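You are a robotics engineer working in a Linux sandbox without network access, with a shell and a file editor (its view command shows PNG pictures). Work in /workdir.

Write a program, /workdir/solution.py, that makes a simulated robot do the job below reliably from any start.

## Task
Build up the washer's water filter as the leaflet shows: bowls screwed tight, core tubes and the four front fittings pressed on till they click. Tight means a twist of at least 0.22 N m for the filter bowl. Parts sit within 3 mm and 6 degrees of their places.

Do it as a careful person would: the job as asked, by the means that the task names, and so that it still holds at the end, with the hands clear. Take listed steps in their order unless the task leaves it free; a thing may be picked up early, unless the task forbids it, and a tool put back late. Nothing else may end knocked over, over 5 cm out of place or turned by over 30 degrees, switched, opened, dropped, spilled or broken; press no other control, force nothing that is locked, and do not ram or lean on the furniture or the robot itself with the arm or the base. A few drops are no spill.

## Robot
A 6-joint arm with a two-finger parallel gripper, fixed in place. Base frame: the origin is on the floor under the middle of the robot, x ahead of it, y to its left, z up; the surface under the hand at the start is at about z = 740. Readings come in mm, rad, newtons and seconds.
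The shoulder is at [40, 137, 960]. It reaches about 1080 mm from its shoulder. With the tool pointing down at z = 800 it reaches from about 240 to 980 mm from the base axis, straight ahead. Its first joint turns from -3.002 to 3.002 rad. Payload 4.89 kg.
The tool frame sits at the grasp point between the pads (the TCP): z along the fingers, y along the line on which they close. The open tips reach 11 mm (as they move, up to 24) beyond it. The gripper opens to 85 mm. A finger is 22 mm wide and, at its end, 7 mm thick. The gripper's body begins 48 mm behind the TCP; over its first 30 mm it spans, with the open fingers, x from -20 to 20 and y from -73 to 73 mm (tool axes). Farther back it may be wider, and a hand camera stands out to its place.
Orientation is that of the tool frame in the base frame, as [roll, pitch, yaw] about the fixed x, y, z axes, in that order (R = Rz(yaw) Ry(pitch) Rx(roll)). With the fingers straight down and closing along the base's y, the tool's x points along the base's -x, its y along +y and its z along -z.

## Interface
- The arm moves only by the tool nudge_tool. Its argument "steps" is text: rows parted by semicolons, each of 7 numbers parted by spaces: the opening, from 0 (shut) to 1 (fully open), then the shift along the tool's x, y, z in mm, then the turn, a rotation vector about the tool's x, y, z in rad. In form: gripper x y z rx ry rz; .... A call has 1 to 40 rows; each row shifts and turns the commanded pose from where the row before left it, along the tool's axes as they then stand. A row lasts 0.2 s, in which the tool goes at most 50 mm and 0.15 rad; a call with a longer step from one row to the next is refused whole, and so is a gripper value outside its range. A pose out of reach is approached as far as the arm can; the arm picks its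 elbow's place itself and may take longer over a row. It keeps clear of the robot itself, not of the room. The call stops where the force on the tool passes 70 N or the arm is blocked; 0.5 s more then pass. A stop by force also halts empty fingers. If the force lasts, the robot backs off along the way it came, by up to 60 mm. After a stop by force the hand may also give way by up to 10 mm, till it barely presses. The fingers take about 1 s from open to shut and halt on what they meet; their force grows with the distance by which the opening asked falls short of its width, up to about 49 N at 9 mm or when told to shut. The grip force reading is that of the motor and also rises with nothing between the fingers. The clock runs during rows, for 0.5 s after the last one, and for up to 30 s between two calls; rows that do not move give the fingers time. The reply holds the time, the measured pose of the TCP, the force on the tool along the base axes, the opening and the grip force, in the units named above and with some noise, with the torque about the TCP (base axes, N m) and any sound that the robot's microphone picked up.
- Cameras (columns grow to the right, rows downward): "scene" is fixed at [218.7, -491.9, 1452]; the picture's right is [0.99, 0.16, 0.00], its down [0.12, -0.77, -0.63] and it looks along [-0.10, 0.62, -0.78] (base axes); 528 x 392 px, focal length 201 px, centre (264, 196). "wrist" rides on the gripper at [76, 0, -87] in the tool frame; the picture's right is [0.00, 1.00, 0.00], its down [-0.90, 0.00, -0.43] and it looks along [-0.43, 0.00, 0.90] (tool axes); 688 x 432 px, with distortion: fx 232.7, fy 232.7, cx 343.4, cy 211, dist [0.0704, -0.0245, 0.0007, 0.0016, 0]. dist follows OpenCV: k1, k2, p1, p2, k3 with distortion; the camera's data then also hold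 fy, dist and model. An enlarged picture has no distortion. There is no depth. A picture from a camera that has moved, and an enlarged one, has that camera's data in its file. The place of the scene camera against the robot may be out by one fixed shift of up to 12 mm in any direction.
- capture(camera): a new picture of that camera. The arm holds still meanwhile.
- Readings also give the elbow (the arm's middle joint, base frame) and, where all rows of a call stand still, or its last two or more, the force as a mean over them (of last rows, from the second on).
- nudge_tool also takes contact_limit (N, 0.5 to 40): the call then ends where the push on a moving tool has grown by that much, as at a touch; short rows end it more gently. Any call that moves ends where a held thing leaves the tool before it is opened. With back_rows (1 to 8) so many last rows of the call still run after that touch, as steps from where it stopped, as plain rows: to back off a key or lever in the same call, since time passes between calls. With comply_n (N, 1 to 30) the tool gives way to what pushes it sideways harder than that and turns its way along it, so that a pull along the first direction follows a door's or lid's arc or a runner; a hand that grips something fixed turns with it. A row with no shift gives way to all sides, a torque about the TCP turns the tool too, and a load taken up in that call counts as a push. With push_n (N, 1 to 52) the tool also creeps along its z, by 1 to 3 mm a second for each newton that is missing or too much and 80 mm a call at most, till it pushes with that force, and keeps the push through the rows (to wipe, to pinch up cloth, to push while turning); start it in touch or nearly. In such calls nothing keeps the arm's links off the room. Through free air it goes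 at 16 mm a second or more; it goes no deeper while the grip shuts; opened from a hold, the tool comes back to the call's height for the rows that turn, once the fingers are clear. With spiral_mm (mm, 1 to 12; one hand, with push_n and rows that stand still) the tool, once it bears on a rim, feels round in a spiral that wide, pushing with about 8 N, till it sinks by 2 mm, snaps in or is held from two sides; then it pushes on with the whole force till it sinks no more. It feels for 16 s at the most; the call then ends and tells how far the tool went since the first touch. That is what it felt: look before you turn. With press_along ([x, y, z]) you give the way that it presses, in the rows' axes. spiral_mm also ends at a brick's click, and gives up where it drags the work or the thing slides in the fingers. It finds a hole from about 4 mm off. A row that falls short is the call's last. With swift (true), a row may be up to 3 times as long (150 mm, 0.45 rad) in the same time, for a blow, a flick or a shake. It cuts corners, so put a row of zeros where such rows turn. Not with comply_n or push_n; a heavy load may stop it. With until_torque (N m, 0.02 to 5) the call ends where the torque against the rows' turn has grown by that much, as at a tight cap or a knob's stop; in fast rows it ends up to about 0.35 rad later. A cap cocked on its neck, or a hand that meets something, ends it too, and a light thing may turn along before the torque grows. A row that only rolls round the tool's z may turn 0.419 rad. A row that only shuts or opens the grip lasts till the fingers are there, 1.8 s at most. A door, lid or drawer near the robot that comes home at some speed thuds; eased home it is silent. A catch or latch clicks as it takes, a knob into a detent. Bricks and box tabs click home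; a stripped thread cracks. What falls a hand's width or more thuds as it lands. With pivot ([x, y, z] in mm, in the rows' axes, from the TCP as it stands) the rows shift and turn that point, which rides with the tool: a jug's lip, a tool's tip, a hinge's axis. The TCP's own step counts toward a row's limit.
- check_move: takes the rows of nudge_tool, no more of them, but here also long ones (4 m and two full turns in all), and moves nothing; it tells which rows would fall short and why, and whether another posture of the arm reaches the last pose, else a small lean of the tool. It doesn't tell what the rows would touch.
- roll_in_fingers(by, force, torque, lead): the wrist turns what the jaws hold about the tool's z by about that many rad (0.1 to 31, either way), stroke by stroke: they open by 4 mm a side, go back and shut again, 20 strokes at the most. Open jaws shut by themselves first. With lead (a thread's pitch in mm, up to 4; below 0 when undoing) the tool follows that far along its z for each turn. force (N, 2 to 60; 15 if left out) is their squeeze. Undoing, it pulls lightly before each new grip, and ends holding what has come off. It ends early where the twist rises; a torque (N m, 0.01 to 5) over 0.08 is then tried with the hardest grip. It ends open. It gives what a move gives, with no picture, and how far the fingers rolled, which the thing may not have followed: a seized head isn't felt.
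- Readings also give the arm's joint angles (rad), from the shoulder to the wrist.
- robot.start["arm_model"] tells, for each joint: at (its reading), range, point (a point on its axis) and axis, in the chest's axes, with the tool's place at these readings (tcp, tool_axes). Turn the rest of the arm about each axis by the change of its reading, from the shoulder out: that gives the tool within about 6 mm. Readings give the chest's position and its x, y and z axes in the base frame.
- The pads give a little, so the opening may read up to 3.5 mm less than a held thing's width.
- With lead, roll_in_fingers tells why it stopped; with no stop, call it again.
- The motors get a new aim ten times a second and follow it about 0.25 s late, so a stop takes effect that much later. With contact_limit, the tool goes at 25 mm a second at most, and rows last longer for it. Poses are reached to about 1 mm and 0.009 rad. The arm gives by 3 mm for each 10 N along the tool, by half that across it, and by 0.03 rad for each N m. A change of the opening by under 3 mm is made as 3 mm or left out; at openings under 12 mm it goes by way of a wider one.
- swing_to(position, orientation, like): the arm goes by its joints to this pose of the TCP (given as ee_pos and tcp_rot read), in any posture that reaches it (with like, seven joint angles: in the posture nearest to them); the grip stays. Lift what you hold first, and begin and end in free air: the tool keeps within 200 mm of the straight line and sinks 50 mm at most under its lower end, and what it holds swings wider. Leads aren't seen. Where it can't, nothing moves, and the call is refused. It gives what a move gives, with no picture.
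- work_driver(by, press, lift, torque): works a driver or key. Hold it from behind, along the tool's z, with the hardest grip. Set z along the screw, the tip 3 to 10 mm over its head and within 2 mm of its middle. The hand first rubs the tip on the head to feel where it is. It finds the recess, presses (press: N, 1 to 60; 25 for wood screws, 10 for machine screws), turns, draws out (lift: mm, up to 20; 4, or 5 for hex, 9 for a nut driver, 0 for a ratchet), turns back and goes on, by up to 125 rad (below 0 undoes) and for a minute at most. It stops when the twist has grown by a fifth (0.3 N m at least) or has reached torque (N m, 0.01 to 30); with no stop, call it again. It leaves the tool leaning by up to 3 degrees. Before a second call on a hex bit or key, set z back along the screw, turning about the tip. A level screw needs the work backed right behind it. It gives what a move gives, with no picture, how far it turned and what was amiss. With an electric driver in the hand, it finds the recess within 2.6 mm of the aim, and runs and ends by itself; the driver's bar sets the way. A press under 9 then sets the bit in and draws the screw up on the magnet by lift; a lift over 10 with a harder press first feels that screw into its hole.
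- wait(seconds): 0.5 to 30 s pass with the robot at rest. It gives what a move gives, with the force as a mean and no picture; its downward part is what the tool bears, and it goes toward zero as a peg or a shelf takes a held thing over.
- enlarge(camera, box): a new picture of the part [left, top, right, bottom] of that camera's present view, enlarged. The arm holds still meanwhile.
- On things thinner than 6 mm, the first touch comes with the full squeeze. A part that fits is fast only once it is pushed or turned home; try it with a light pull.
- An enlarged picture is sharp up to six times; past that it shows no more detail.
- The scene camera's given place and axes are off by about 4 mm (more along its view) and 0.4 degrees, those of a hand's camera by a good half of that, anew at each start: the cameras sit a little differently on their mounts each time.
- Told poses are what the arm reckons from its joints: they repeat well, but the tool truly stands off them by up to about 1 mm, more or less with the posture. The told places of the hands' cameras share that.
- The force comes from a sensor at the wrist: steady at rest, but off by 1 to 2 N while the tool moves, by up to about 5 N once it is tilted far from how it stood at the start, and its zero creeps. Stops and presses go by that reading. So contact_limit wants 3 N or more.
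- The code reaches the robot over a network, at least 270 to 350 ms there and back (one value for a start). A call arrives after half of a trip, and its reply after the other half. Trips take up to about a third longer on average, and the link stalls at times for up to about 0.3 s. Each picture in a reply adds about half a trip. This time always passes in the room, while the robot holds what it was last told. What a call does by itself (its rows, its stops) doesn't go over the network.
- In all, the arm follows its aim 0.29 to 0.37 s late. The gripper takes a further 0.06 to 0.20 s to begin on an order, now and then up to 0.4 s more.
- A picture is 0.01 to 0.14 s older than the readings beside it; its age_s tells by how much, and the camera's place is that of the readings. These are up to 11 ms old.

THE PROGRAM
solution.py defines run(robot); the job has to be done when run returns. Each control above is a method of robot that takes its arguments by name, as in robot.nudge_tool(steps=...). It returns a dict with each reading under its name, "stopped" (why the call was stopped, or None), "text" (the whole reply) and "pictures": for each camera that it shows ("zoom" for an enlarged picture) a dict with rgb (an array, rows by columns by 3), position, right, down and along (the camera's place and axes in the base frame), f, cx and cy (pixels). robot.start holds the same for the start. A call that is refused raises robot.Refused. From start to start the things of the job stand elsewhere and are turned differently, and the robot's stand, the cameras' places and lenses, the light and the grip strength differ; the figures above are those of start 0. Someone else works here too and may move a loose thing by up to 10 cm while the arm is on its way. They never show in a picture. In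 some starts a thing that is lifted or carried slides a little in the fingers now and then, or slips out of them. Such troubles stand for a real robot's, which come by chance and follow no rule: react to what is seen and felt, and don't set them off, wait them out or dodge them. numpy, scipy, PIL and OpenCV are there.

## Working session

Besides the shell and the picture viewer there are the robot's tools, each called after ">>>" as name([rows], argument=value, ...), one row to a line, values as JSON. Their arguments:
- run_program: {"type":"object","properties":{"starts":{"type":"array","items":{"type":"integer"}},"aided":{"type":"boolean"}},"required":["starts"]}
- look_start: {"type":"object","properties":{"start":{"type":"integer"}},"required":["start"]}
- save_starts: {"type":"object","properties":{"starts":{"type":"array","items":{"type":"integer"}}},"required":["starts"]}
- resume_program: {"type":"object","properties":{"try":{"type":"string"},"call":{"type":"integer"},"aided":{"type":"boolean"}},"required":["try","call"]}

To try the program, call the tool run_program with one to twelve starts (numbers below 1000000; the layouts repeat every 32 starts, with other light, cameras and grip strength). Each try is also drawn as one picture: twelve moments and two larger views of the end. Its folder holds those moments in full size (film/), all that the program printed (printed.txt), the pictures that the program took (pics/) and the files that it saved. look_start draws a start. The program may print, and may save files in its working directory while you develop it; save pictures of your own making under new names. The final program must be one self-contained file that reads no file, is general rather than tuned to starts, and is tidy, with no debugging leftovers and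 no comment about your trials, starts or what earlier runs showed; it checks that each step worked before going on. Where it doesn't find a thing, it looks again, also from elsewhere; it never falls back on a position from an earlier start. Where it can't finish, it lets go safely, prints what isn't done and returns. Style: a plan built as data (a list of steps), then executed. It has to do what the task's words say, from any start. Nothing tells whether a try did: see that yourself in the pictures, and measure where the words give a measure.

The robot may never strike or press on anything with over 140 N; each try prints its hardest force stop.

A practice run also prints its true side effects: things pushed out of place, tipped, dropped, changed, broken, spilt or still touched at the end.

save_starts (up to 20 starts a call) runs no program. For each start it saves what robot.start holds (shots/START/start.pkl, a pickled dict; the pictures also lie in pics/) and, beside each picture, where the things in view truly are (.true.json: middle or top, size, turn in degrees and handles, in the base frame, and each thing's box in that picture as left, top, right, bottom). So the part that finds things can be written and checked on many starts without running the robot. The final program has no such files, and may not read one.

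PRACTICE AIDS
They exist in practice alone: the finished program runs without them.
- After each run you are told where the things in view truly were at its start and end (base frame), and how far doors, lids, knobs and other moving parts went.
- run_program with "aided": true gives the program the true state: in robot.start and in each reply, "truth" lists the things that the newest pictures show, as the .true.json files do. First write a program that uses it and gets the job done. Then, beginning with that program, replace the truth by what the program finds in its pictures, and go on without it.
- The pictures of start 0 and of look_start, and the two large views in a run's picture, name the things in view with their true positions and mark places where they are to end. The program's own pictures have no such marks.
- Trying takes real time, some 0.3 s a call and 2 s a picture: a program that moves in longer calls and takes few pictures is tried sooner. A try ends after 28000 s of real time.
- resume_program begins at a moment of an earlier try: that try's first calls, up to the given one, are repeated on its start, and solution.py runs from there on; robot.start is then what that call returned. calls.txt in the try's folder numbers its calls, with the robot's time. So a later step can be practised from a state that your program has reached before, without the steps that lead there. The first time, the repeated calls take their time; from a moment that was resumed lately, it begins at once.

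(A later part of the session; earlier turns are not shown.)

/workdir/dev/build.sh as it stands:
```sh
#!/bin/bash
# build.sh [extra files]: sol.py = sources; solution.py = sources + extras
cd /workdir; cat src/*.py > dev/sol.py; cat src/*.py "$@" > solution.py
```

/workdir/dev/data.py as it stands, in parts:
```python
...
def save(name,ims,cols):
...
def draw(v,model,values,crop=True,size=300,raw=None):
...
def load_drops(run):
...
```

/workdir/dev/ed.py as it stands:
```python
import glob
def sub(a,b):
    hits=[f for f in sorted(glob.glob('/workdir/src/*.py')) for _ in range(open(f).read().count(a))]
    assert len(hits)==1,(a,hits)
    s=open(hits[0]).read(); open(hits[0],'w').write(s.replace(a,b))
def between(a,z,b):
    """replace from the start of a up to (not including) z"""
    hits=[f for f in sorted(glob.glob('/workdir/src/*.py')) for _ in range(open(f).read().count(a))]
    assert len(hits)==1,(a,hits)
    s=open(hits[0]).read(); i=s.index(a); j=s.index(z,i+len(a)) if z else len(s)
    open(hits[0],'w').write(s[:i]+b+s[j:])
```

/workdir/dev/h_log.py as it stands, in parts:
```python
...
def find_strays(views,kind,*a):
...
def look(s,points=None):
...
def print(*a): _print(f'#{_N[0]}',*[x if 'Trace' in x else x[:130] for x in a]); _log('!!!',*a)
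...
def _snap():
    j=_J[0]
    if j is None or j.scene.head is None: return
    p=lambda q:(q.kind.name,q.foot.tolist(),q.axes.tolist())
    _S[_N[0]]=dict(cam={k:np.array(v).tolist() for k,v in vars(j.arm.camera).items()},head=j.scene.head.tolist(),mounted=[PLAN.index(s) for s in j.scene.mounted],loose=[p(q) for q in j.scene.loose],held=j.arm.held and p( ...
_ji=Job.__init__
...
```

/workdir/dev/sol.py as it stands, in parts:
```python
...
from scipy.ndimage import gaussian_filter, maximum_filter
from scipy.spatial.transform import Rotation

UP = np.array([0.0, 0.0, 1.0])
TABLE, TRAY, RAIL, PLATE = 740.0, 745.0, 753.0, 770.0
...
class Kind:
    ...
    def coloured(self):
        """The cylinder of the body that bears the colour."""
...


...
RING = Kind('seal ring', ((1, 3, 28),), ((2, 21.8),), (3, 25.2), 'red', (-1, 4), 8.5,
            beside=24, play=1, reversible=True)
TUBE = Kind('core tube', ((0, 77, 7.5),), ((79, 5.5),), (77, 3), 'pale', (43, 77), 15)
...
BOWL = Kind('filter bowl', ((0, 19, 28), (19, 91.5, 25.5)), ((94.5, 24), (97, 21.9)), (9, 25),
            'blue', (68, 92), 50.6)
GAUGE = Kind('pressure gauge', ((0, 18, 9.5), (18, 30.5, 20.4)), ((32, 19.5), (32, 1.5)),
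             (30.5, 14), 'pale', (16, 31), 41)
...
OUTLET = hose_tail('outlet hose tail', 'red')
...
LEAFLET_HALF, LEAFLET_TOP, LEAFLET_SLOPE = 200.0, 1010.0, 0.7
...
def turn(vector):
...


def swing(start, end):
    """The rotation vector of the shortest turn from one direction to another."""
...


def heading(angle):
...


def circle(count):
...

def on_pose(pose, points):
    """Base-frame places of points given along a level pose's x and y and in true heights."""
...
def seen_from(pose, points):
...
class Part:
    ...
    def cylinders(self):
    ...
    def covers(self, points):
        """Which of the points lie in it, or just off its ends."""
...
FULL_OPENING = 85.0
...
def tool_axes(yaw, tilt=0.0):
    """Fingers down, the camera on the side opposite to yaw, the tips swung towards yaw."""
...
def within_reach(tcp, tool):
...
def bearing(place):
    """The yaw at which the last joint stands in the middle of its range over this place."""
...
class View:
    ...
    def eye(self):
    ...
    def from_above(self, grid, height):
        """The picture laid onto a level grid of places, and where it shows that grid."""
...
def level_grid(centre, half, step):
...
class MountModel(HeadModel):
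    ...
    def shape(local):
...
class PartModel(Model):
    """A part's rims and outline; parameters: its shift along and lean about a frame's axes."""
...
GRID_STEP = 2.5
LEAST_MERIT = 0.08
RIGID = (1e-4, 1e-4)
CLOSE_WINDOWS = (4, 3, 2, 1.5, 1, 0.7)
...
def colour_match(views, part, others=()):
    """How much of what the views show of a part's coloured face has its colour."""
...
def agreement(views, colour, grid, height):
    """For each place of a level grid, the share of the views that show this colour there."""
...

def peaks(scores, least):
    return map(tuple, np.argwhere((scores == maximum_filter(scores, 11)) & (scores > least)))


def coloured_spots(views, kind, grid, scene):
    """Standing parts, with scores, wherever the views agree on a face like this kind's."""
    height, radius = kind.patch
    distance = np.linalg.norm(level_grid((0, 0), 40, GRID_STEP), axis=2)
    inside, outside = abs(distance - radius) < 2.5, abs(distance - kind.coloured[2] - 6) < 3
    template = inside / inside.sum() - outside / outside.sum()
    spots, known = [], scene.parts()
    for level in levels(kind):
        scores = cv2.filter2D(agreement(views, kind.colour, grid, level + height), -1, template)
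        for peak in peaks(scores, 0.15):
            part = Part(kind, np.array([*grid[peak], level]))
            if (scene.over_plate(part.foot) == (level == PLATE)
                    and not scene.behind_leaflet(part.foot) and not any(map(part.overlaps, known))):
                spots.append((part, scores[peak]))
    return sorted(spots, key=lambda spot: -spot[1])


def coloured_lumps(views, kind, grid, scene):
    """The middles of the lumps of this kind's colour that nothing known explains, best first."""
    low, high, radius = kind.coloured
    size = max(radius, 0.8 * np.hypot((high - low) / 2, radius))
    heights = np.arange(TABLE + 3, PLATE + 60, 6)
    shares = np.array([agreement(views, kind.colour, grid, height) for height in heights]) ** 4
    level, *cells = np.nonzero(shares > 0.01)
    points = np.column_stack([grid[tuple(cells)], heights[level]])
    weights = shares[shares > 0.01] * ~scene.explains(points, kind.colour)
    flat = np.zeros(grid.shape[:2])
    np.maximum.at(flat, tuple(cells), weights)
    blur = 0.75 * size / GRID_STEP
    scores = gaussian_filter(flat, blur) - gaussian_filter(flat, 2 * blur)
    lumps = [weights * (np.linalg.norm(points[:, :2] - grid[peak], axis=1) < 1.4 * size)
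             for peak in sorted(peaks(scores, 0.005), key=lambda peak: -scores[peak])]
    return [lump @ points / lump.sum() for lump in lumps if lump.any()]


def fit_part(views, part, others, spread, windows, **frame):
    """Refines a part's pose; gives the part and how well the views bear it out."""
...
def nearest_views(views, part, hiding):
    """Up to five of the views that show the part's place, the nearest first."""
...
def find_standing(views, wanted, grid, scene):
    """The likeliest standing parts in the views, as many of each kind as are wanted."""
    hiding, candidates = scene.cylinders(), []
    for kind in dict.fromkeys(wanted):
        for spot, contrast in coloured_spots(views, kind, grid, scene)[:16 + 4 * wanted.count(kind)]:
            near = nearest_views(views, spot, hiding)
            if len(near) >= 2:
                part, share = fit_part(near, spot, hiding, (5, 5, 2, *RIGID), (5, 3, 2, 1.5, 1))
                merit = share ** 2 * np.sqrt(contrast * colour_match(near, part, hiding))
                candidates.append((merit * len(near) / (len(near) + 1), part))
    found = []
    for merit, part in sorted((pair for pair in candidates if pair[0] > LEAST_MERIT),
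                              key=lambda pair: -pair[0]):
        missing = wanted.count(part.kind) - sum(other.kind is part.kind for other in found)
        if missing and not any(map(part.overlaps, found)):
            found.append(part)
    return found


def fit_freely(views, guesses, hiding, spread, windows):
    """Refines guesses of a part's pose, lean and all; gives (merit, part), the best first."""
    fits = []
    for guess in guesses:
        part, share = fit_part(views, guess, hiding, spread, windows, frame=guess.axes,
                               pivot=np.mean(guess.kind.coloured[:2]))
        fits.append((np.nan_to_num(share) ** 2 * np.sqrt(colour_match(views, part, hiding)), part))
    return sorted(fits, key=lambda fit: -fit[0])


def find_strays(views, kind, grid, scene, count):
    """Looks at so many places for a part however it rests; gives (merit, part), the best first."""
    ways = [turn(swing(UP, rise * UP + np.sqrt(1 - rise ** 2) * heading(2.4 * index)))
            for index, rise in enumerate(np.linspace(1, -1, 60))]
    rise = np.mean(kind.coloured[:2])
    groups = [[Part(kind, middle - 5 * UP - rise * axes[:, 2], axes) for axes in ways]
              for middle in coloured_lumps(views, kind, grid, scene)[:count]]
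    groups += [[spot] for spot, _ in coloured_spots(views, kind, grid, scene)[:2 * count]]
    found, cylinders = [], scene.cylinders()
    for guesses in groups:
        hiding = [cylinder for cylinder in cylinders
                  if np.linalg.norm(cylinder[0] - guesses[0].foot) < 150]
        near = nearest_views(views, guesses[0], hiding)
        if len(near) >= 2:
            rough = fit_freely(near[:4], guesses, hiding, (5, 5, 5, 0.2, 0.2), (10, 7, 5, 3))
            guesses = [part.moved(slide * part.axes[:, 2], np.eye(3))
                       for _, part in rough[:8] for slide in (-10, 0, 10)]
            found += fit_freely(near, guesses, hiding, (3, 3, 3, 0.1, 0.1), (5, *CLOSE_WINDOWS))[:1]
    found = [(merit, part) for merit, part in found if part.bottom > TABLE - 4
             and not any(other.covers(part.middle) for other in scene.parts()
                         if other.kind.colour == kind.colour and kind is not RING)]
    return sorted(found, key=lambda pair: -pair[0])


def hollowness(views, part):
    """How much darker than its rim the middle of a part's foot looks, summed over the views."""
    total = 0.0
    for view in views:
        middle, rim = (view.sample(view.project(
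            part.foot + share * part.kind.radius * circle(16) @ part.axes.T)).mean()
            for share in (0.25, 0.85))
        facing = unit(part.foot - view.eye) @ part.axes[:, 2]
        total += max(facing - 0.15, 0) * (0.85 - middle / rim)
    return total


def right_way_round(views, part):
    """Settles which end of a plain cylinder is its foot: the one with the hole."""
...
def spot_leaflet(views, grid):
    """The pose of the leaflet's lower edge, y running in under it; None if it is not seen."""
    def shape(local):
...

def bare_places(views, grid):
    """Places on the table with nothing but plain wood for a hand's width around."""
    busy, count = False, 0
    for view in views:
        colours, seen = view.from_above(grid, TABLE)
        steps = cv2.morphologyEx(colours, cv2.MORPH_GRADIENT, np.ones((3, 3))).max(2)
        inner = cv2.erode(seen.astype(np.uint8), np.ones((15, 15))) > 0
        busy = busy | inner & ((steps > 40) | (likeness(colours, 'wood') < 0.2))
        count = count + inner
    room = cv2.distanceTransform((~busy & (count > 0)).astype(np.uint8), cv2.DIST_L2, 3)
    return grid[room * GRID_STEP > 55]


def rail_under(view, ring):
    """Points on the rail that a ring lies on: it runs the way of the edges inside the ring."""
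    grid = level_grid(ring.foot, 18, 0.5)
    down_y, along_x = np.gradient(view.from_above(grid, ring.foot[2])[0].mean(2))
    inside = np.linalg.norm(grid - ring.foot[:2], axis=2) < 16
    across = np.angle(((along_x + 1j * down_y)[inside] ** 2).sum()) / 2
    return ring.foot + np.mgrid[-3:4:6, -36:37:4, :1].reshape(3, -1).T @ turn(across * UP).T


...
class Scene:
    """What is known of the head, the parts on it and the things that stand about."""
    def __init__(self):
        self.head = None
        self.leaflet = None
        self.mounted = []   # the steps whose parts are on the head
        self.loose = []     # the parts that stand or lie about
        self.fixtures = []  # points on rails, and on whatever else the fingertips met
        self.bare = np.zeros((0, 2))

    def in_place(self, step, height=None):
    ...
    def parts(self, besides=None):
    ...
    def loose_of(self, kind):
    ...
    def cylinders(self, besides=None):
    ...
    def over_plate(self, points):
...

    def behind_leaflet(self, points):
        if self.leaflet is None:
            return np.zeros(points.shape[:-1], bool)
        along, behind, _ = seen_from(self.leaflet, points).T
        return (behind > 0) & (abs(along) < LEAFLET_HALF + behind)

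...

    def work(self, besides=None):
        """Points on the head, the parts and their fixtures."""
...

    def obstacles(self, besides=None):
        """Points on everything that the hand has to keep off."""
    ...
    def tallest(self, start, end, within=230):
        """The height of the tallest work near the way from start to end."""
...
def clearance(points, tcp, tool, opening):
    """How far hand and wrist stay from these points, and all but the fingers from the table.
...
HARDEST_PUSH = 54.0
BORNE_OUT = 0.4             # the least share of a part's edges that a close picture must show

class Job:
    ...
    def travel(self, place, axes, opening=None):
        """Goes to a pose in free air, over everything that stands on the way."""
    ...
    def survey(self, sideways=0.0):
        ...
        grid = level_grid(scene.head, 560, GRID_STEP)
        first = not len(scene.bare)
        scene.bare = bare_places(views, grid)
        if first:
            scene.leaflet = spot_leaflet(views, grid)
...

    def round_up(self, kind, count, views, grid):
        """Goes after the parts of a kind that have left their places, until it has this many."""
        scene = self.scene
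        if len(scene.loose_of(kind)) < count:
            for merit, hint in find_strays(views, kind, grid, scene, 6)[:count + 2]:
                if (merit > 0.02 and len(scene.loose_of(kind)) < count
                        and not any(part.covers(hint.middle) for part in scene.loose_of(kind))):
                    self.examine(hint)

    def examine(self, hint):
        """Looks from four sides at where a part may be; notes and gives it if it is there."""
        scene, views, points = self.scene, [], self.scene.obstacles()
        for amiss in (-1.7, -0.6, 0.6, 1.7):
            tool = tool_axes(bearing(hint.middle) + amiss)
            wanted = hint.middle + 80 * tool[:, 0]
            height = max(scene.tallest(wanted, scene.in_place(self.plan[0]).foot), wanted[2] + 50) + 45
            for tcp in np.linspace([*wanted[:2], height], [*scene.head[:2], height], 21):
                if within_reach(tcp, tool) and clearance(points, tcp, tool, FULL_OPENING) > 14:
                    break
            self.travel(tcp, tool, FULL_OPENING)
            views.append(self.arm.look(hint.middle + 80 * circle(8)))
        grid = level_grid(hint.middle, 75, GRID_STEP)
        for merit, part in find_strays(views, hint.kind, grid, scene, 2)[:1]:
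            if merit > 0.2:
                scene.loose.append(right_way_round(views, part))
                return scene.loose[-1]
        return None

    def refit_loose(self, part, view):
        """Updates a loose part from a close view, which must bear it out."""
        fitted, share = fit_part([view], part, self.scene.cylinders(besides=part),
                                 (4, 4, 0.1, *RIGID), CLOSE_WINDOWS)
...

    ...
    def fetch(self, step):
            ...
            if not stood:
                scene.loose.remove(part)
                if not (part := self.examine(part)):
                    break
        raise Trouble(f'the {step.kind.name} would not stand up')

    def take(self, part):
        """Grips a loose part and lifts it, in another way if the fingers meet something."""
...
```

View /tmp/v.png

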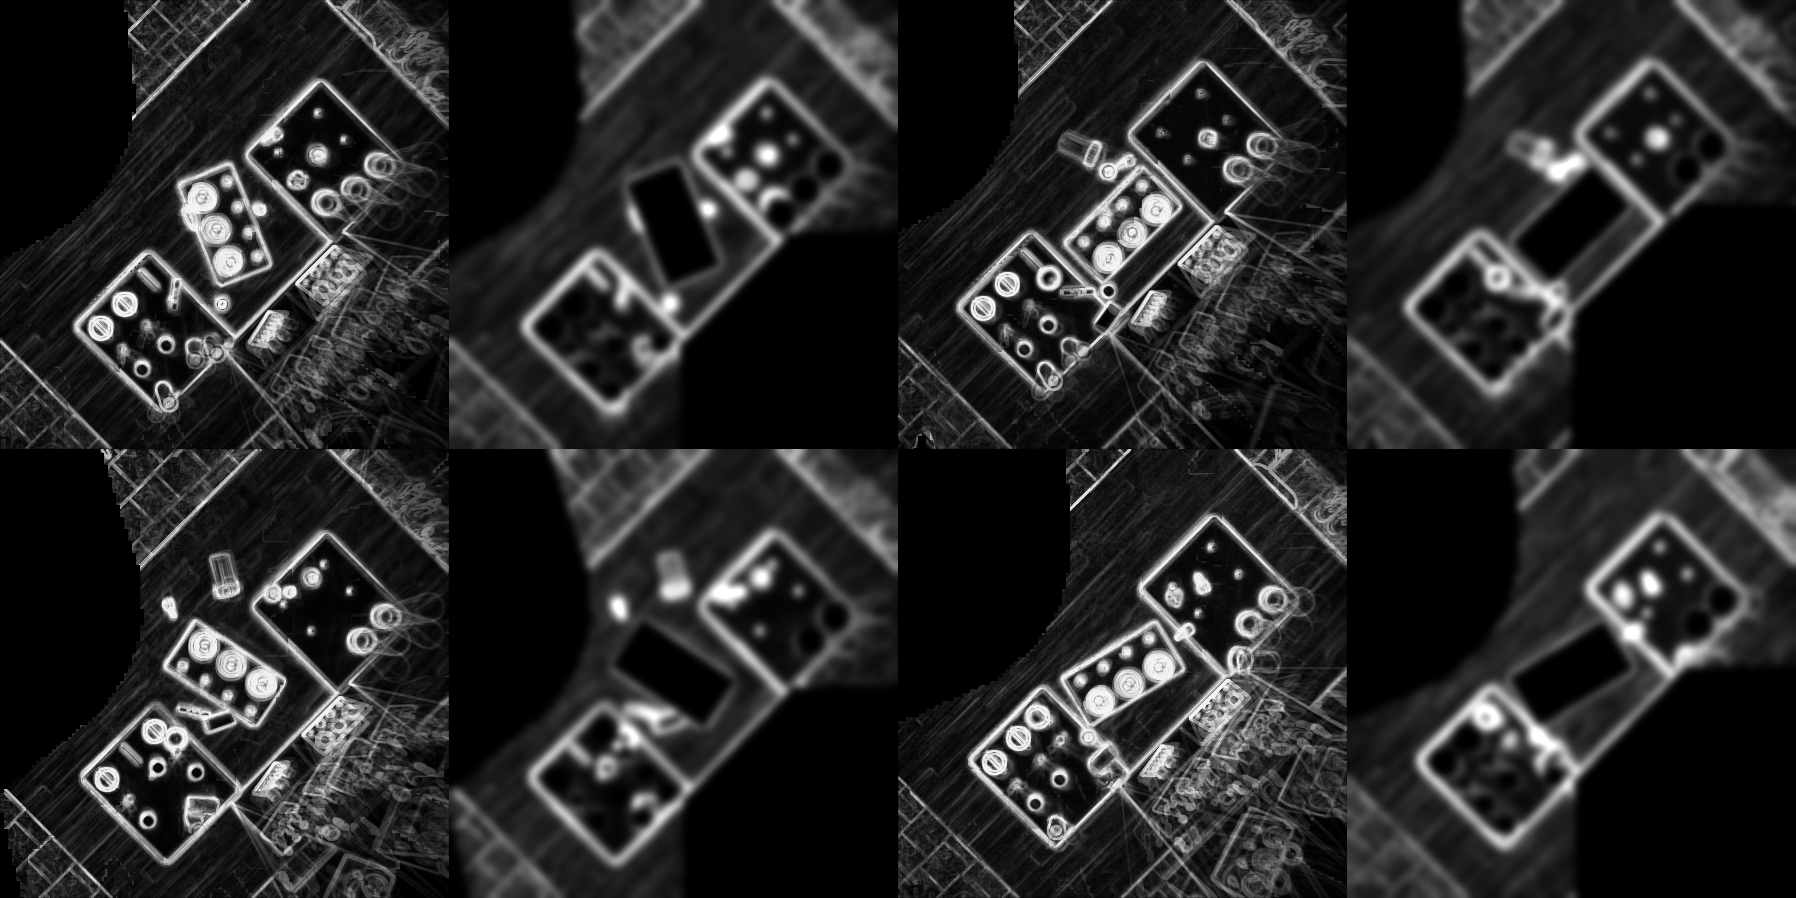

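```bash
cd /workdir/dev && python - <<'E'
from ed import *
sub('''from scipy.spatial.transform import Rotation''','''from scipy.spatial import ConvexHull
from scipy.spatial.transform import Rotation''')
between('''def bare_places''','''def rail_under''','''def table_top(views, grid):
    """The lines that bound the table, and its places with plain wood a hand's width around."""
    plain = (agreement(views, 'wood', grid, TABLE) > 0.6) & (clutter(views, grid) < 0.2)
    room = cv2.distanceTransform(np.pad(plain, 1).astype(np.uint8), cv2.DIST_L2, 3)[1:-1, 1:-1]
    return ConvexHull(grid[room * GRID_STEP > 20]).equations, grid[room * GRID_STEP > 55]


''')
sub('''def peaks(scores, least):
    return map(tuple, np.argwhere((scores == maximum_filter(scores, 11)) & (scores > least)))
''','''def clutter(views, grid):
    """How sharply the colours change about each place, in the views that are nearest to it."""
    total, count = 0, 0.05
    for view in views:
        colours, seen = view.from_above(grid, TRAY + 10)
        steps = cv2.morphologyEx(np.log(colours + 20), cv2.MORPH_GRADIENT, np.ones((3, 3)))
        distance = np.hypot(np.linalg.norm(grid - view.eye[:2], axis=2), view.eye[2] - TRAY)
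        weight = seen * (300 / distance) ** 6
        total, count = total + weight * steps.max(2).clip(0, 0.5), count + weight
    return total / count


def peaks(scores, least):
    """The cells at which the scores peak above a least value, the highest first."""
    cells = np.argwhere((scores == maximum_filter(scores, 11)) & (scores > least))
    return sorted(map(tuple, cells), key=lambda cell: -scores[cell])
''')
sub('''             for peak in sorted(peaks(scores, 0.005), key=lambda peak: -scores[peak])]
    return [lump @ points / lump.sum() for lump in lumps if lump.any()]
''','''             for peak in peaks(scores, 0.005)]
    return [lump @ points / lump.sum() for lump in lumps if lump.any()]


def busy_places(views, grid, scene):
    """The places where something lies that nothing known explains, the plainest case first."""
    points = np.dstack([grid, np.full(grid.shape[:2], TRAY + 10)])
    known = scene.explains(points) | scene.over_plate(points)
    scores = gaussian_filter(clutter(views, grid) * ~maximum_filter(known, 5), 4)
    return [points[peak] for peak in peaks(scores, 0.25)]
''')
sub('''    weights = shares[shares > 0.01] * ~scene.explains(points, kind.colour)
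''','''    known = scene.explains(points) | scene.over_plate(points) & (kind is BOWL)
    weights = shares[shares > 0.01] * ~known
''')
sub('''    groups = [[Part(kind, middle - 5 * UP - rise * axes[:, 2], axes) for axes in ways]
              for middle in coloured_lumps(views, kind, grid, scene)[:count]]
''','''    middles = coloured_lumps(views, kind, grid, scene)[:count]
    middles += [place for place in busy_places(views, grid, scene)[:count]
                if all(np.linalg.norm(place - middle) > 12 for middle in middles)]
    groups = [[Part(kind, middle - 5 * UP - rise * axes[:, 2], axes) for axes in ways]
              for middle in middles]
''')
sub('''                    and not scene.behind_leaflet(part.foot) and not any(map(part.overlaps, known))):''','''                    and scene.on_table(part.foot) and not any(map(part.overlaps, known))):''')
between('''    def behind_leaflet''','''    def work(self''','''    def on_table(self, points):
        """Which of the points lie over the table, and not behind the leaflet."""
        within = (points[..., :2] @ self.rim[:, :2].T + self.rim[:, 2] < 30).all(-1)
        if self.leaflet is None:
            return within
        along, behind, _ = np.moveaxis(seen_from(self.leaflet, points), -1, 0)
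        return within & ((behind < 0) | (abs(along) > LEAFLET_HALF + behind))

    def explains(self, points):
        """Which of the points lie in a known part, or where no part can be."""
        return np.any([~self.on_table(points), *(part.covers(points) for part in self.parts())], 0)

''')
sub('''        self.bare = np.zeros((0, 2))
''','''        self.rim = None     # the lines that bound the table
        self.bare = None    # places on it where nothing is
''')
sub('''        first = not len(scene.bare)
        scene.bare = bare_places(views, grid)
''','''        first = scene.rim is None
        scene.rim, scene.bare = table_top(views, grid)
''')
E
cd /workdir; sed -i "s/bare=j.scene.bare\[::4\].tolist()/bare=[] if j.scene.bare is None else j.scene.bare[::4].tolist()/; s/'leaflet':j.scene.leaflet}/'leaflet':j.scene.leaflet,'rim':j.scene.rim}/" dev/h_log.py; dev/build.sh dev/h_log.py
cat > /tmp/t_stray2.py <<'E'
import sys; sys.path.insert(0,'/workdir/dev')
from data import *
ims=[]
for s in (1,2,5,13,14,20)[int(sys.argv[1])::2]:
    D=load_drops(f'032_start{s}'); views=D['survey']; sc=Scene(); sc.head=D['head']; g=level_grid(sc.head,560,GRID_STEP)
    sc.leaflet=spot_leaflet(views,g); sc.loose=list(D['known']); sc.rim,sc.bare=table_top(views,g)
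    m=np.zeros(g.shape[:2]); m[tuple(((sc.bare-g[0,0])/2.5).round().astype(int).T[::-1])]=1
    ims.append(cv2.resize(np.dstack([m*255,clutter(views,g)*500,sc.on_table(np.dstack([g,0*m]))*120.]),(190,190)))
    for kind in (GAUGE,TUBE,OUTLET):
        t=time.time(); F=find_strays(views,kind,g,sc,6)
        print(s,kind.name[:14],round(time.time()-t),[(round(float(m),2),*p.middle.round().astype(int).tolist(),round(np.degrees(p.lean))) for m,p in F[:4]],flush=True)
        if F:
            p=F[0][1]; v=nearest_views(views,p,sc.cylinders())[0]; ims.append(draw(v,PartModel(p),np.zeros(5),size=190))
        else: ims.append(np.zeros((190,190,3)))
save(f'/tmp/v{sys.argv[1]}.png',ims,4)
E
python /tmp/t_stray2.py 0 > /tmp/o0 & python /tmp/t_stray2.py 1 > /tmp/o1; wait; cat /tmp/o0 /tmp/o1; python -c "
import cv2,numpy as np
cv2.imwrite('/tmp/v.png',np.hstack([cv2.imread('/tmp/v0.png'),cv2.imread('/tmp/v1.png')]))"
```

```text
1 pressure gauge 52 [(0.19, 650, 890, 827, 145), (0.14, 736, 603, 781, 118), (0.14, 407, 873, 795, 64), (0.1, 969, 364, 776, 82)]
1 core tube 38 [(0.57, 561, 503, 756, 94), (0.23, 648, 881, 815, 129), (0.17, 950, 367, 778, 125), (0.15, 713, 601, 783, 99)]
1 outlet hose ta 42 [(0.5, 772, 292, 763, 1), (0.44, 772, 292, 763, 1), (0.44, 772, 292, 763, 1), (0.12, 605, 325, 762, 12)]
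5 pressure gauge 51 [(0.11, 584, 173, 767, 11), (0.11, 1282, 113, 766, 7), (0.1, 669, 627, 755, 21), (0.09, 599, 189, 766, 68)]
5 core tube 35 [(0.25, 178, 670, 787, 155), (0.16, 625, 929, 797, 125), (0.16, 689, 611, 772, 96), (0.11, 327, 822, 782, 126)]
5 outlet hose ta 42 [(0.33, 751, 212, 755, 79), (0.16, 741, 219, 765, 6), (0.14, 740, 218, 764, 4), (0.1, 718, 221, 748, 105)]
14 pressure gauge 46 [(0.18, 567, 918, 819, 136), (0.17, 306, 868, 791, 74), (0.13, 670, 155, 768, 57), (0.13, 740, 498, 785, 71)]
14 core tube 36 [(0.6, 483, 495, 785, 0), (0.6, 483, 495, 785, 0), (0.23, 566, 904, 817, 133), (0.22, 301, 862, 784, 120)]
14 outlet hose ta 31 [(0.45, 804, 417, 763, 1), (0.45, 804, 417, 763, 1), (0.45, 804, 417, 763, 1), (0.17, 423, 463, 756, 68)]
2 pressure gauge 49 [(0.19, 668, -88, 771, 112), (0.16, 290, 633, 795, 86), (0.11, 663, -98, 758, 14), (0.1, 662, -99, 759, 3)]
2 core tube 37 [(0.21, 610, 281, 749, 82), (0.18, 307, 648, 785, 153), (0.14, 654, 289, 760, 88), (0.11, 721, 462, 778, 120)]
2 outlet hose ta 33 [(0.45, 533, 20, 749, 101), (0.05, 546, 328, 773, 0), (0.05, 567, 348, 769, 7), (0.0, 832, -23, 759, 1)]
13 pressure gauge 48 [(0.37, 885, 37, 760, 6), (0.37, 885, 37, 760, 6), (0.37, 885, 37, 760, 6), (0.14, 741, 101, 759, 75)]
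13 core tube 38 [(0.62, 601, 473, 785, 0), (0.62, 601, 473, 785, 0), (0.18, 649, 885, 810, 81), (0.15, 789, 150, 748, 86)]
13 outlet hose ta 39 [(0.44, 839, -30, 762, 0), (0.39, 839, -30, 763, 0), (0.37, 839, -29, 762, 0), (0.09, 405, 545, 771, 122)]
20 pressure gauge 47 [(0.14, 596, 561, 785, 79), (0.11, 520, 385, 776, 108), (0.11, 582, 891, 820, 139), (0.08, 542, 414, 764, 82)]
20 core tube 37 [(0.52, 429, 499, 785, 0), (0.52, 429, 499, 785, 0), (0.25, 429, 499, 809, 180), (0.19, 535, 578, 785, 8)]
20 outlet hose ta 38 [(0.45, 786, 103, 755, 102), (0.18, 276, 531, 794, 76), (0.15, 269, 545, 785, 100), (0.13, 377, 424, 758, 88)]
```

View /tmp/v.png

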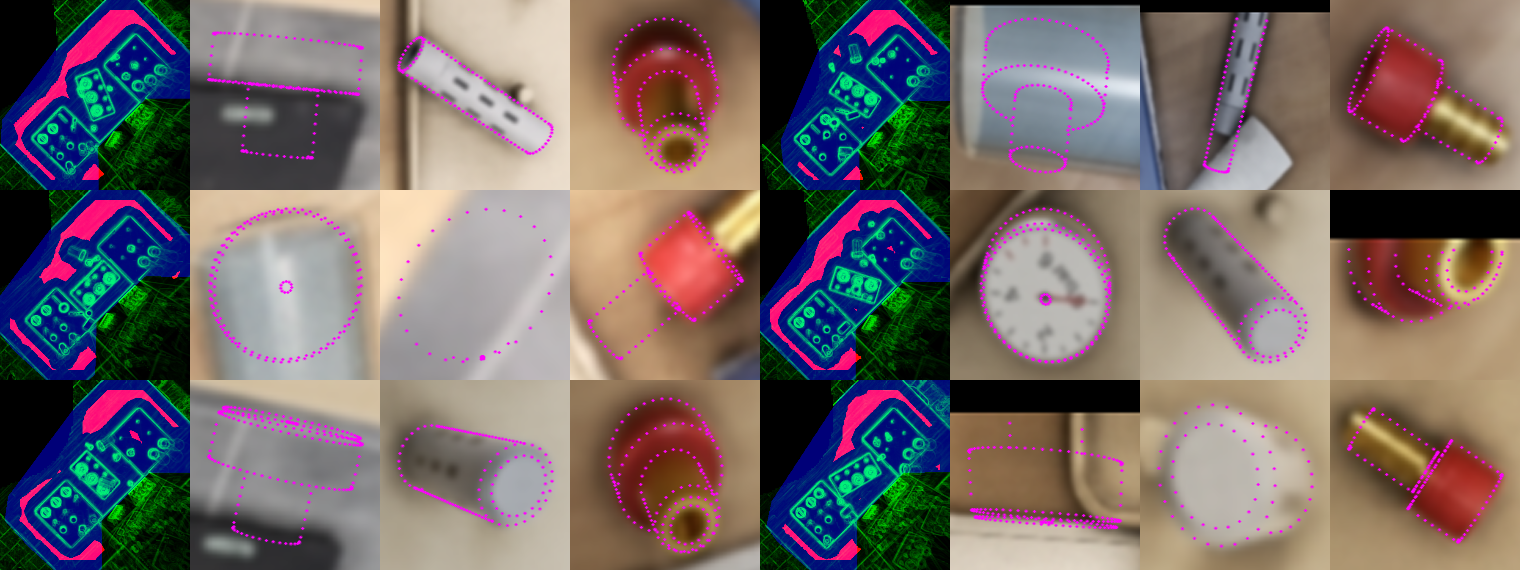

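```bash
cd /workdir && cat > /tmp/t_g.py <<'E'
import sys; sys.path.insert(0,'/workdir/dev')
from data import *
ims=[]
for s,xy,z in ((1,(919,155),745),(5,(686,246),740),(2,(885,-57),745)):
    D=load_drops(f'032_start{s}'); views=D['survey']; sc=Scene(); sc.head=D['head']
    p=Part(GAUGE,np.array([*xy,z+32.]),np.diag([1.,-1,-1])); near=nearest_views(views,p,sc.cylinders())
    q,share=fit_part(near,p,sc.cylinders(),(5,5,3,.1,.1),(8,5,*CLOSE_WINDOWS),frame=p.axes,pivot=24)
    print(s,q.middle,np.degrees(q.lean),q.bottom,share,colour_match(near,q))
    ims+=[draw(v,PartModel(q),np.zeros(5),size=220) for v in near[:4]]
save('/tmp/v.png',ims,4)
E
python /tmp/t_g.py
```

```text
1 [917.12 154.27 760.2 ] 179.71985135629427 745.601869527318 0.6364717662281101 0.34231246
5 [686.73 245.38 754.3 ] 178.857226327521 739.3922043601569 0.5046673610277946 0.22241543
2 [885.89 -57.69 761.71] 177.81942538834997 746.4398013750045 0.559858862432067 0.50397134
```

View /tmp/v.png

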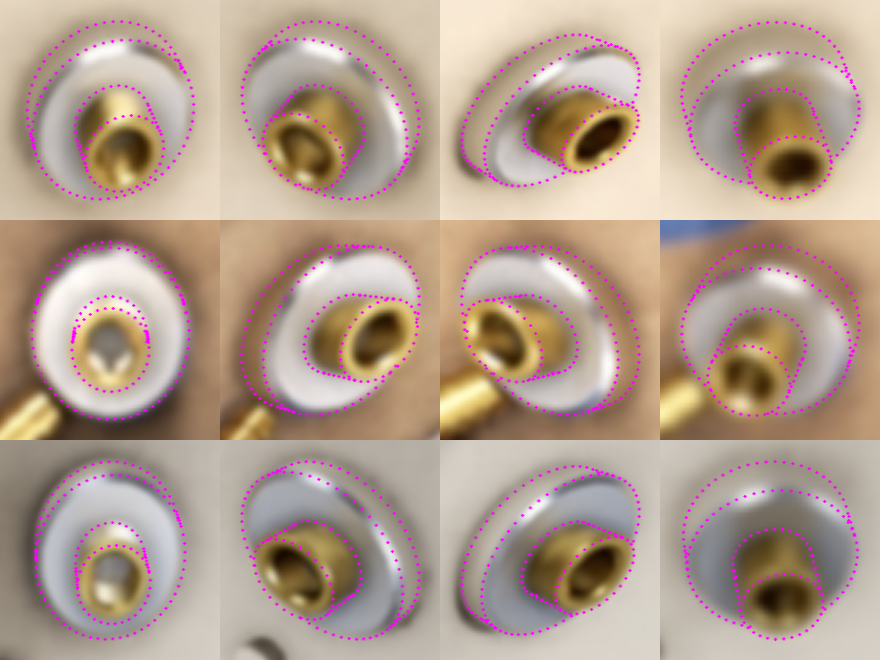

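```bash
cd /workdir && cat > /tmp/t_g2.py <<'E'
import sys; sys.path.insert(0,'/workdir/dev')
from data import *
kind=GAUGE
for s,xy,z in ((1,(919,155),745),(5,(686,246),740),(2,(885,-57),745)):
    D=load_drops(f'032_start{s}'); views=D['survey']; sc=Scene(); sc.head=D['head']; g=level_grid(sc.head,560,GRID_STEP)
    sc.leaflet=spot_leaflet(views,g); sc.loose=list(D['known']); sc.rim,sc.bare=table_top(views,g)
    B=busy_places(views,g,sc); print([b.round().tolist() for b in B[:7]], [(p.kind.name[:5]) for p in sc.loose])
    middle=min(B,key=lambda b:np.linalg.norm(b[:2]-xy)); rise=np.mean(kind.coloured[:2])
    ways = [turn(swing(UP, r * UP + np.sqrt(1 - r ** 2) * heading(2.4 * index))) for index, r in enumerate(np.linspace(1, -1, 60))]
    guesses=[Part(kind, middle - 5 * UP - rise * axes[:, 2], axes) for axes in ways]
    near=nearest_views(views,guesses[0],[])
    rough = fit_freely(near[:4], guesses, [], (5, 5, 5, 0.2, 0.2), (10, 7, 5, 3))
    print([(round(float(m),2),*p.middle.round().tolist(),round(np.degrees(p.lean))) for m,p in rough[:8]])
E
python /tmp/t_g2.py
```

```text
[[796.0, 105.0, 755.0], [771.0, 290.0, 755.0], [921.0, 155.0, 755.0], [676.0, 525.0, 755.0], [921.0, 255.0, 755.0], [566.0, 470.0, 755.0], [554.0, 510.0, 755.0]] ['seal ', 'seal ', 'carbo', 'core ', 'core ', 'cartr', 'cartr', 'sedim', 'filte', 'filte', 'filte']
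[(0.15, 919.0, 155.0, 743.0, 6), (0.15, 919.0, 159.0, 741.0, 17), (0.14, 918.0, 155.0, 743.0, 4), (0.14, 924.0, 158.0, 740.0, 26), (0.14, 919.0, 156.0, 756.0, 163), (0.13, 919.0, 155.0, 757.0, 167), (0.13, 920.0, 155.0, 757.0, 175), (0.12, 926.0, 157.0, 748.0, 74)]
[[692.0, 245.0, 755.0], [722.0, 225.0, 755.0], [680.0, 570.0, 755.0], [665.0, 555.0, 755.0], [945.0, 162.0, 755.0], [555.0, 522.0, 755.0], [522.0, 492.0, 755.0]] ['seal ', 'seal ', 'carbo', 'cartr', 'cartr', 'core ', 'core ', 'filte', 'resin', 'filte']
[(0.13, 687.0, 245.0, 737.0, 2), (0.12, 688.0, 244.0, 737.0, 7), (0.12, 688.0, 247.0, 736.0, 9), (0.12, 690.0, 246.0, 738.0, 13), (0.11, 692.0, 250.0, 736.0, 27), (0.09, 693.0, 243.0, 738.0, 27), (0.09, 688.0, 246.0, 754.0, 176), (0.08, 687.0, 245.0, 743.0, 68)]
[[530.0, 16.0, 755.0], [798.0, -19.0, 755.0], [825.0, -22.0, 755.0], [888.0, -59.0, 755.0], [570.0, 341.0, 755.0], [618.0, 288.0, 755.0], [658.0, -22.0, 755.0]] ['core ', 'cartr', 'seal ', 'resin', 'cartr', 'cartr', 'seal ', 'core ', 'sedim', 'filte', 'filte']
[(0.2, 886.0, -58.0, 744.0, 4), (0.19, 886.0, -59.0, 743.0, 7), (0.18, 888.0, -59.0, 742.0, 3), (0.17, 886.0, -57.0, 743.0, 9), (0.17, 888.0, -58.0, 759.0, 176), (0.16, 887.0, -57.0, 758.0, 168), (0.16, 894.0, -61.0, 745.0, 49), (0.15, 886.0, -60.0, 757.0, 165)]
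```

```bash
cd /workdir/dev && python - <<'E'
from ed import *
between('''def fit_freely''','''def hollowness''','''def fit_freely(views, guesses, scene, spread, windows):
    """Refines guesses of a part's pose, lean and all; gives (merit, part), the best first."""
    fits, cylinders = [], scene.cylinders()
    for guess in guesses:
        hiding = [cylinder for cylinder in cylinders
                  if np.linalg.norm(cylinder[0] - guess.foot) < 150]
        part, share = fit_part(views, guess, hiding, spread, windows, frame=guess.axes,
                               pivot=np.mean(guess.kind.coloured[:2]))
        if share > 0 and scene.has_room_for(part):
            fits.append((share ** 2 * np.sqrt(colour_match(views, part, hiding)), part))
    return best_first(fits)


def find_strays(views, kind, grid, scene, count):
    """Looks at so many places for a part however it rests; gives (merit, part), the best first."""
    ways = [turn(swing(UP, rise * UP + np.sqrt(1 - rise ** 2) * heading(2.4 * index)))
            for index, rise in enumerate(np.linspace(1, -1, 60))]
    rise = np.mean(kind.coloured[:2])
    middles = coloured_lumps(views, kind, grid, scene)[:count]
    middles += [place for place in busy_places(views, grid, scene)[:count]
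                if all(np.linalg.norm(place - middle) > 12 for middle in middles)]
    groups = [[Part(kind, middle - 5 * UP - rise * axes[:, 2], axes) for axes in ways]
              for middle in middles]
    groups += [[spot] for _, spot in coloured_spots(views, kind, grid, scene)[:2 * count]]
    found = []
    for guesses in groups:
        near = nearest_views(views, guesses[0], scene.cylinders())
        if len(near) >= 2:
            rough = fit_freely(near[:4], guesses, scene, (5, 5, 5, 0.2, 0.2), (10, 7, 5, 3))
            guesses = [variant for _, part in rough[:6] for variant in variants(part)]
            found += fit_freely(near, guesses, scene, (3, 3, 3, 0.1, 0.1), (5, *CLOSE_WINDOWS))[:1]
    return best_first(found)


def variants(part):
    """Poses that a rough fit may have missed: slid along the part's axis, or end for end."""
    low, high, radius = part.kind.coloured
    axis, slide = part.axes[:, 2], max((high - low) / 5, 4)
    return [Part(part.kind, part.foot + (low + high) * axis, part.axes * [1, -1, -1]),
            *(Part(part.kind, part.foot + count * slide * axis, part.axes) for count in (-1, 0, 1))]


''')
sub('''def peaks(scores, least):''','''def best_first(pairs):
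    return sorted(pairs, key=lambda pair: -pair[0])


def peaks(scores, least):''')
sub('''                spots.append((part, scores[peak]))
    return sorted(spots, key=lambda spot: -spot[1])''','''                spots.append((scores[peak], part))
    return best_first(spots)''')
sub('''"""Standing parts, with scores, wherever the views agree on a face like this kind's."""''','''"""Gives (score, standing part) wherever the views agree on a face like this kind's."""''')
between('''    hiding, candidates = scene.cylinders(), []''','''def fit_freely''','''    hiding, candidates, found = scene.cylinders(), [], []
    for kind in dict.fromkeys(wanted):
        spots = coloured_spots(views, kind, grid, scene)
        for contrast, spot in spots[:16 + 4 * wanted.count(kind)]:
            near = nearest_views(views, spot, hiding)
            if len(near) >= 2:
                part, share = fit_part(near, spot, hiding, (5, 5, 2, *RIGID), (5, 3, 2, 1.5, 1))
                merit = share ** 2 * np.sqrt(contrast * colour_match(near, part, hiding))
                candidates.append((merit * len(near) / (len(near) + 1), part))
    for _, part in best_first(pair for pair in candidates if pair[0] > LEAST_MERIT):
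        missing = wanted.count(part.kind) - sum(other.kind is part.kind for other in found)
        if missing and not any(map(part.overlaps, found)):
            found.append(part)
    return found


''')
sub('''    def work(self, besides=None):''','''    def has_room_for(self, part):
        """Whether a further part could rest like this: not sunk, afloat or within another."""
        return (self.on_table(part.middle) and part.bottom > TABLE - 5
                and (part.bottom < RAIL + 8 or self.over_plate(part.middle))
                and not any(other.covers(part.middle) for other in self.parts()
                            if RING not in (other.kind, part.kind) or other.kind is part.kind))

    def work(self, besides=None):''')
sub('''self.rim[:, 2] < 30)''','''self.rim[:, 2] < 10)''')
between('''    def round_up(self''','''    def refit_loose''','''    def round_up(self, kind, count, views, grid):
        """Goes after the parts of a kind that have left their places, until it has this many."""
        scene, doubtful = self.scene, []
        if len(scene.loose_of(kind)) == count:
            return
        for merit, hint in find_strays(views, kind, grid, scene, 6)[:count + 2]:
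            if merit > 0.02 and len(scene.loose_of(kind)) < count and scene.has_room_for(hint):
                merit, part = self.examine(hint)
                if merit > SURE:
                    scene.loose.append(part)
                elif merit > SURE / 2:
                    doubtful.append((merit, part))
        if doubtful and not scene.loose_of(kind):
            scene.loose.append(best_first(doubtful)[0][1])

    def examine(self, hint):
        """Looks from four sides at where a part may be; gives a merit and how it rests there."""
        scene, views, points = self.scene, [], self.scene.obstacles()
        for amiss in (-1.7, -0.6, 0.6, 1.7):
            tool = tool_axes(bearing(hint.middle) + amiss)
            wanted, head = hint.middle + 80 * tool[:, 0], on_pose(scene.head, (0, 0, 0))
            wanted[2] = head[2] = max(scene.tallest(wanted, head), wanted[2] + 50) + 45
            for tcp in np.linspace(wanted, head, 21):
                if within_reach(tcp, tool) and clearance(points, tcp, tool, FULL_OPENING) > 14:
                    break
            self.travel(tcp, tool, FULL_OPENING)
            views.append(self.arm.look(hint.middle + 80 * circle(8)))
        fits = find_strays(views, hint.kind, level_grid(hint.middle, 75, GRID_STEP), scene, 2)
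        return (fits[0][0], right_way_round(views, fits[0][1])) if fits else (0.0, None)

''')
sub('''                scene.loose.remove(part)
                if not (part := self.examine(part)):
                    break
''','''                scene.loose.remove(part)
                merit, part = self.examine(part)
                if merit < SURE / 2:
                    break
                scene.loose.append(part)
''')
sub('''BORNE_OUT = 0.4 ''','''SURE = 0.2                  # the merit from which a stray part counts as found
BORNE_OUT = 0.4 ''')
E
cd /workdir; dev/build.sh dev/h_log.py
python /tmp/t_stray2.py 0 > /tmp/o0 & python /tmp/t_stray2.py 1 > /tmp/o1; wait; cat /tmp/o0 /tmp/o1; python -c "
import cv2,numpy as np
cv2.imwrite('/tmp/v.png',np.hstack([cv2.imread('/tmp/v0.png'),cv2.imread('/tmp/v1.png')]))"
```

```text
1 pressure gauge 42 [(0.23, 917, 154, 760, 179), (0.17, 890, 417, 758, 49), (0.13, 733, 601, 773, 117), (0.12, 954, 372, 777, 97)]
1 core tube 38 [(0.57, 561, 503, 756, 94), (0.17, 950, 367, 778, 125), (0.15, 740, 581, 774, 117), (0.14, 1118, 204, 775, 71)]
1 outlet hose ta 42 [(0.5, 772, 292, 763, 1), (0.44, 772, 292, 763, 1), (0.44, 772, 292, 763, 1), (0.14, 605, 316, 758, 101)]
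5 pressure gauge 42 [(0.13, 605, 534, 755, 59), (0.12, 586, 171, 763, 13), (0.11, 587, 171, 755, 12), (0.11, 669, 627, 754, 20)]
5 core tube 34 [(0.43, 611, 546, 756, 83), (0.14, 685, 615, 774, 73), (0.1, 667, 561, 753, 79), (0.09, 599, 181, 766, 109)]
5 outlet hose ta 38 [(0.33, 751, 212, 755, 79), (0.16, 741, 219, 766, 6), (0.16, 741, 219, 765, 6), (0.08, 432, 521, 772, 115)]
14 pressure gauge 42 [(0.27, 721, 258, 756, 57), (0.14, 678, 168, 776, 122), (0.13, 688, 158, 771, 7), (0.13, 642, 600, 777, 71)]
14 core tube 31 [(0.6, 483, 495, 785, 0), (0.6, 483, 495, 785, 0), (0.17, 665, 163, 777, 118), (0.15, 668, 589, 774, 117)]
14 outlet hose ta 29 [(0.45, 804, 417, 763, 1), (0.45, 804, 417, 762, 1), (0.45, 804, 417, 763, 1), (0.17, 423, 463, 756, 68)]
2 pressure gauge 39 [(0.2, 667, -87, 774, 114), (0.19, 887, -59, 761, 173), (0.11, 663, -98, 758, 14), (0.1, 661, -100, 761, 4)]
2 core tube 37 [(0.18, 620, 284, 750, 89), (0.15, 661, -78, 769, 69), (0.14, 654, 289, 760, 88), (0.13, 726, 461, 777, 124)]
2 outlet hose ta 32 [(0.46, 533, 20, 750, 100), (0.17, 509, 323, 750, 119), (0.16, 390, 449, 766, 159), (0.15, 530, 11, 763, 9)]
13 pressure gauge 45 [(0.37, 885, 37, 760, 6), (0.37, 885, 37, 760, 6), (0.37, 885, 37, 760, 6), (0.14, 741, 101, 759, 75)]
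13 core tube 35 [(0.61, 601, 473, 785, 0), (0.61, 601, 473, 785, 0), (0.15, 789, 150, 748, 86), (0.14, 667, 571, 762, 96)]
13 outlet hose ta 34 [(0.45, 839, -30, 762, 0), (0.4, 839, -30, 762, 0), (0.37, 839, -29, 762, 1), (0.09, 405, 545, 771, 122)]
20 pressure gauge 38 [(0.11, 520, 385, 776, 107), (0.1, 541, 409, 765, 86), (0.06, 608, 568, 775, 50), (0.06, 623, 550, 764, 27)]
20 core tube 34 [(0.52, 429, 499, 785, 0), (0.51, 429, 499, 785, 0), (0.11, 612, 569, 784, 129), (0.09, 506, 387, 783, 140)]
20 outlet hose ta 36 [(0.45, 786, 103, 755, 101), (0.2, 788, 102, 750, 86), (0.14, 263, 529, 776, 157), (0.13, 377, 424, 758, 88)]
```

View /tmp/v.png

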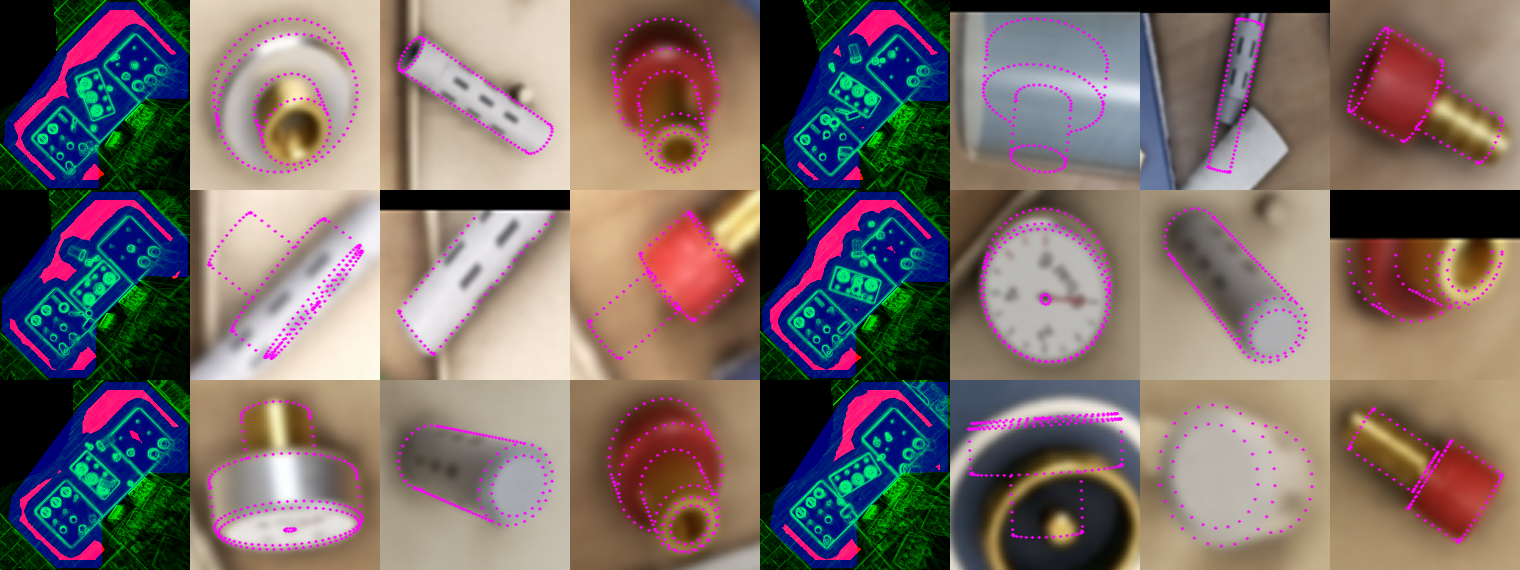

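```bash
cd /workdir && cat > /tmp/t_g3.py <<'E'
import sys; sys.path.insert(0,'/workdir/dev')
from data import *
kind=OUTLET
D=load_drops(f'032_start5'); views=D['survey']; sc=Scene(); sc.head=D['head']; g=level_grid(sc.head,560,GRID_STEP)
sc.leaflet=spot_leaflet(views,g); sc.loose=list(D['known']); sc.rim,sc.bare=table_top(views,g)
m,p=find_strays(views,kind,g,sc,2)[0]; near=nearest_views(views,p,sc.cylinders()); ims=[]
for q in variants(p)[:3:2]:
    r,share=fit_part(near,q,sc.cylinders(),(3,3,3,.1,.1),(5,*CLOSE_WINDOWS),frame=q.axes,pivot=9)
    print(r.middle,np.degrees(r.lean),r.bottom,share,colour_match(near,r,sc.cylinders()),sc.has_room_for(r))
    ims+=[draw(v,PartModel(r),np.zeros(5),size=200) for v in near]
save('/tmp/v.png',ims,5)
E
python /tmp/t_g3.py
```

```text
[728.49 224.79 749.21] 102.01467942399094 738.7342003203911 0.565469761492897 0.9902699 True
[750.83 211.61 754.7 ] 79.04793281797201 739.2045842170292 0.583696234695461 0.89284927 True
```

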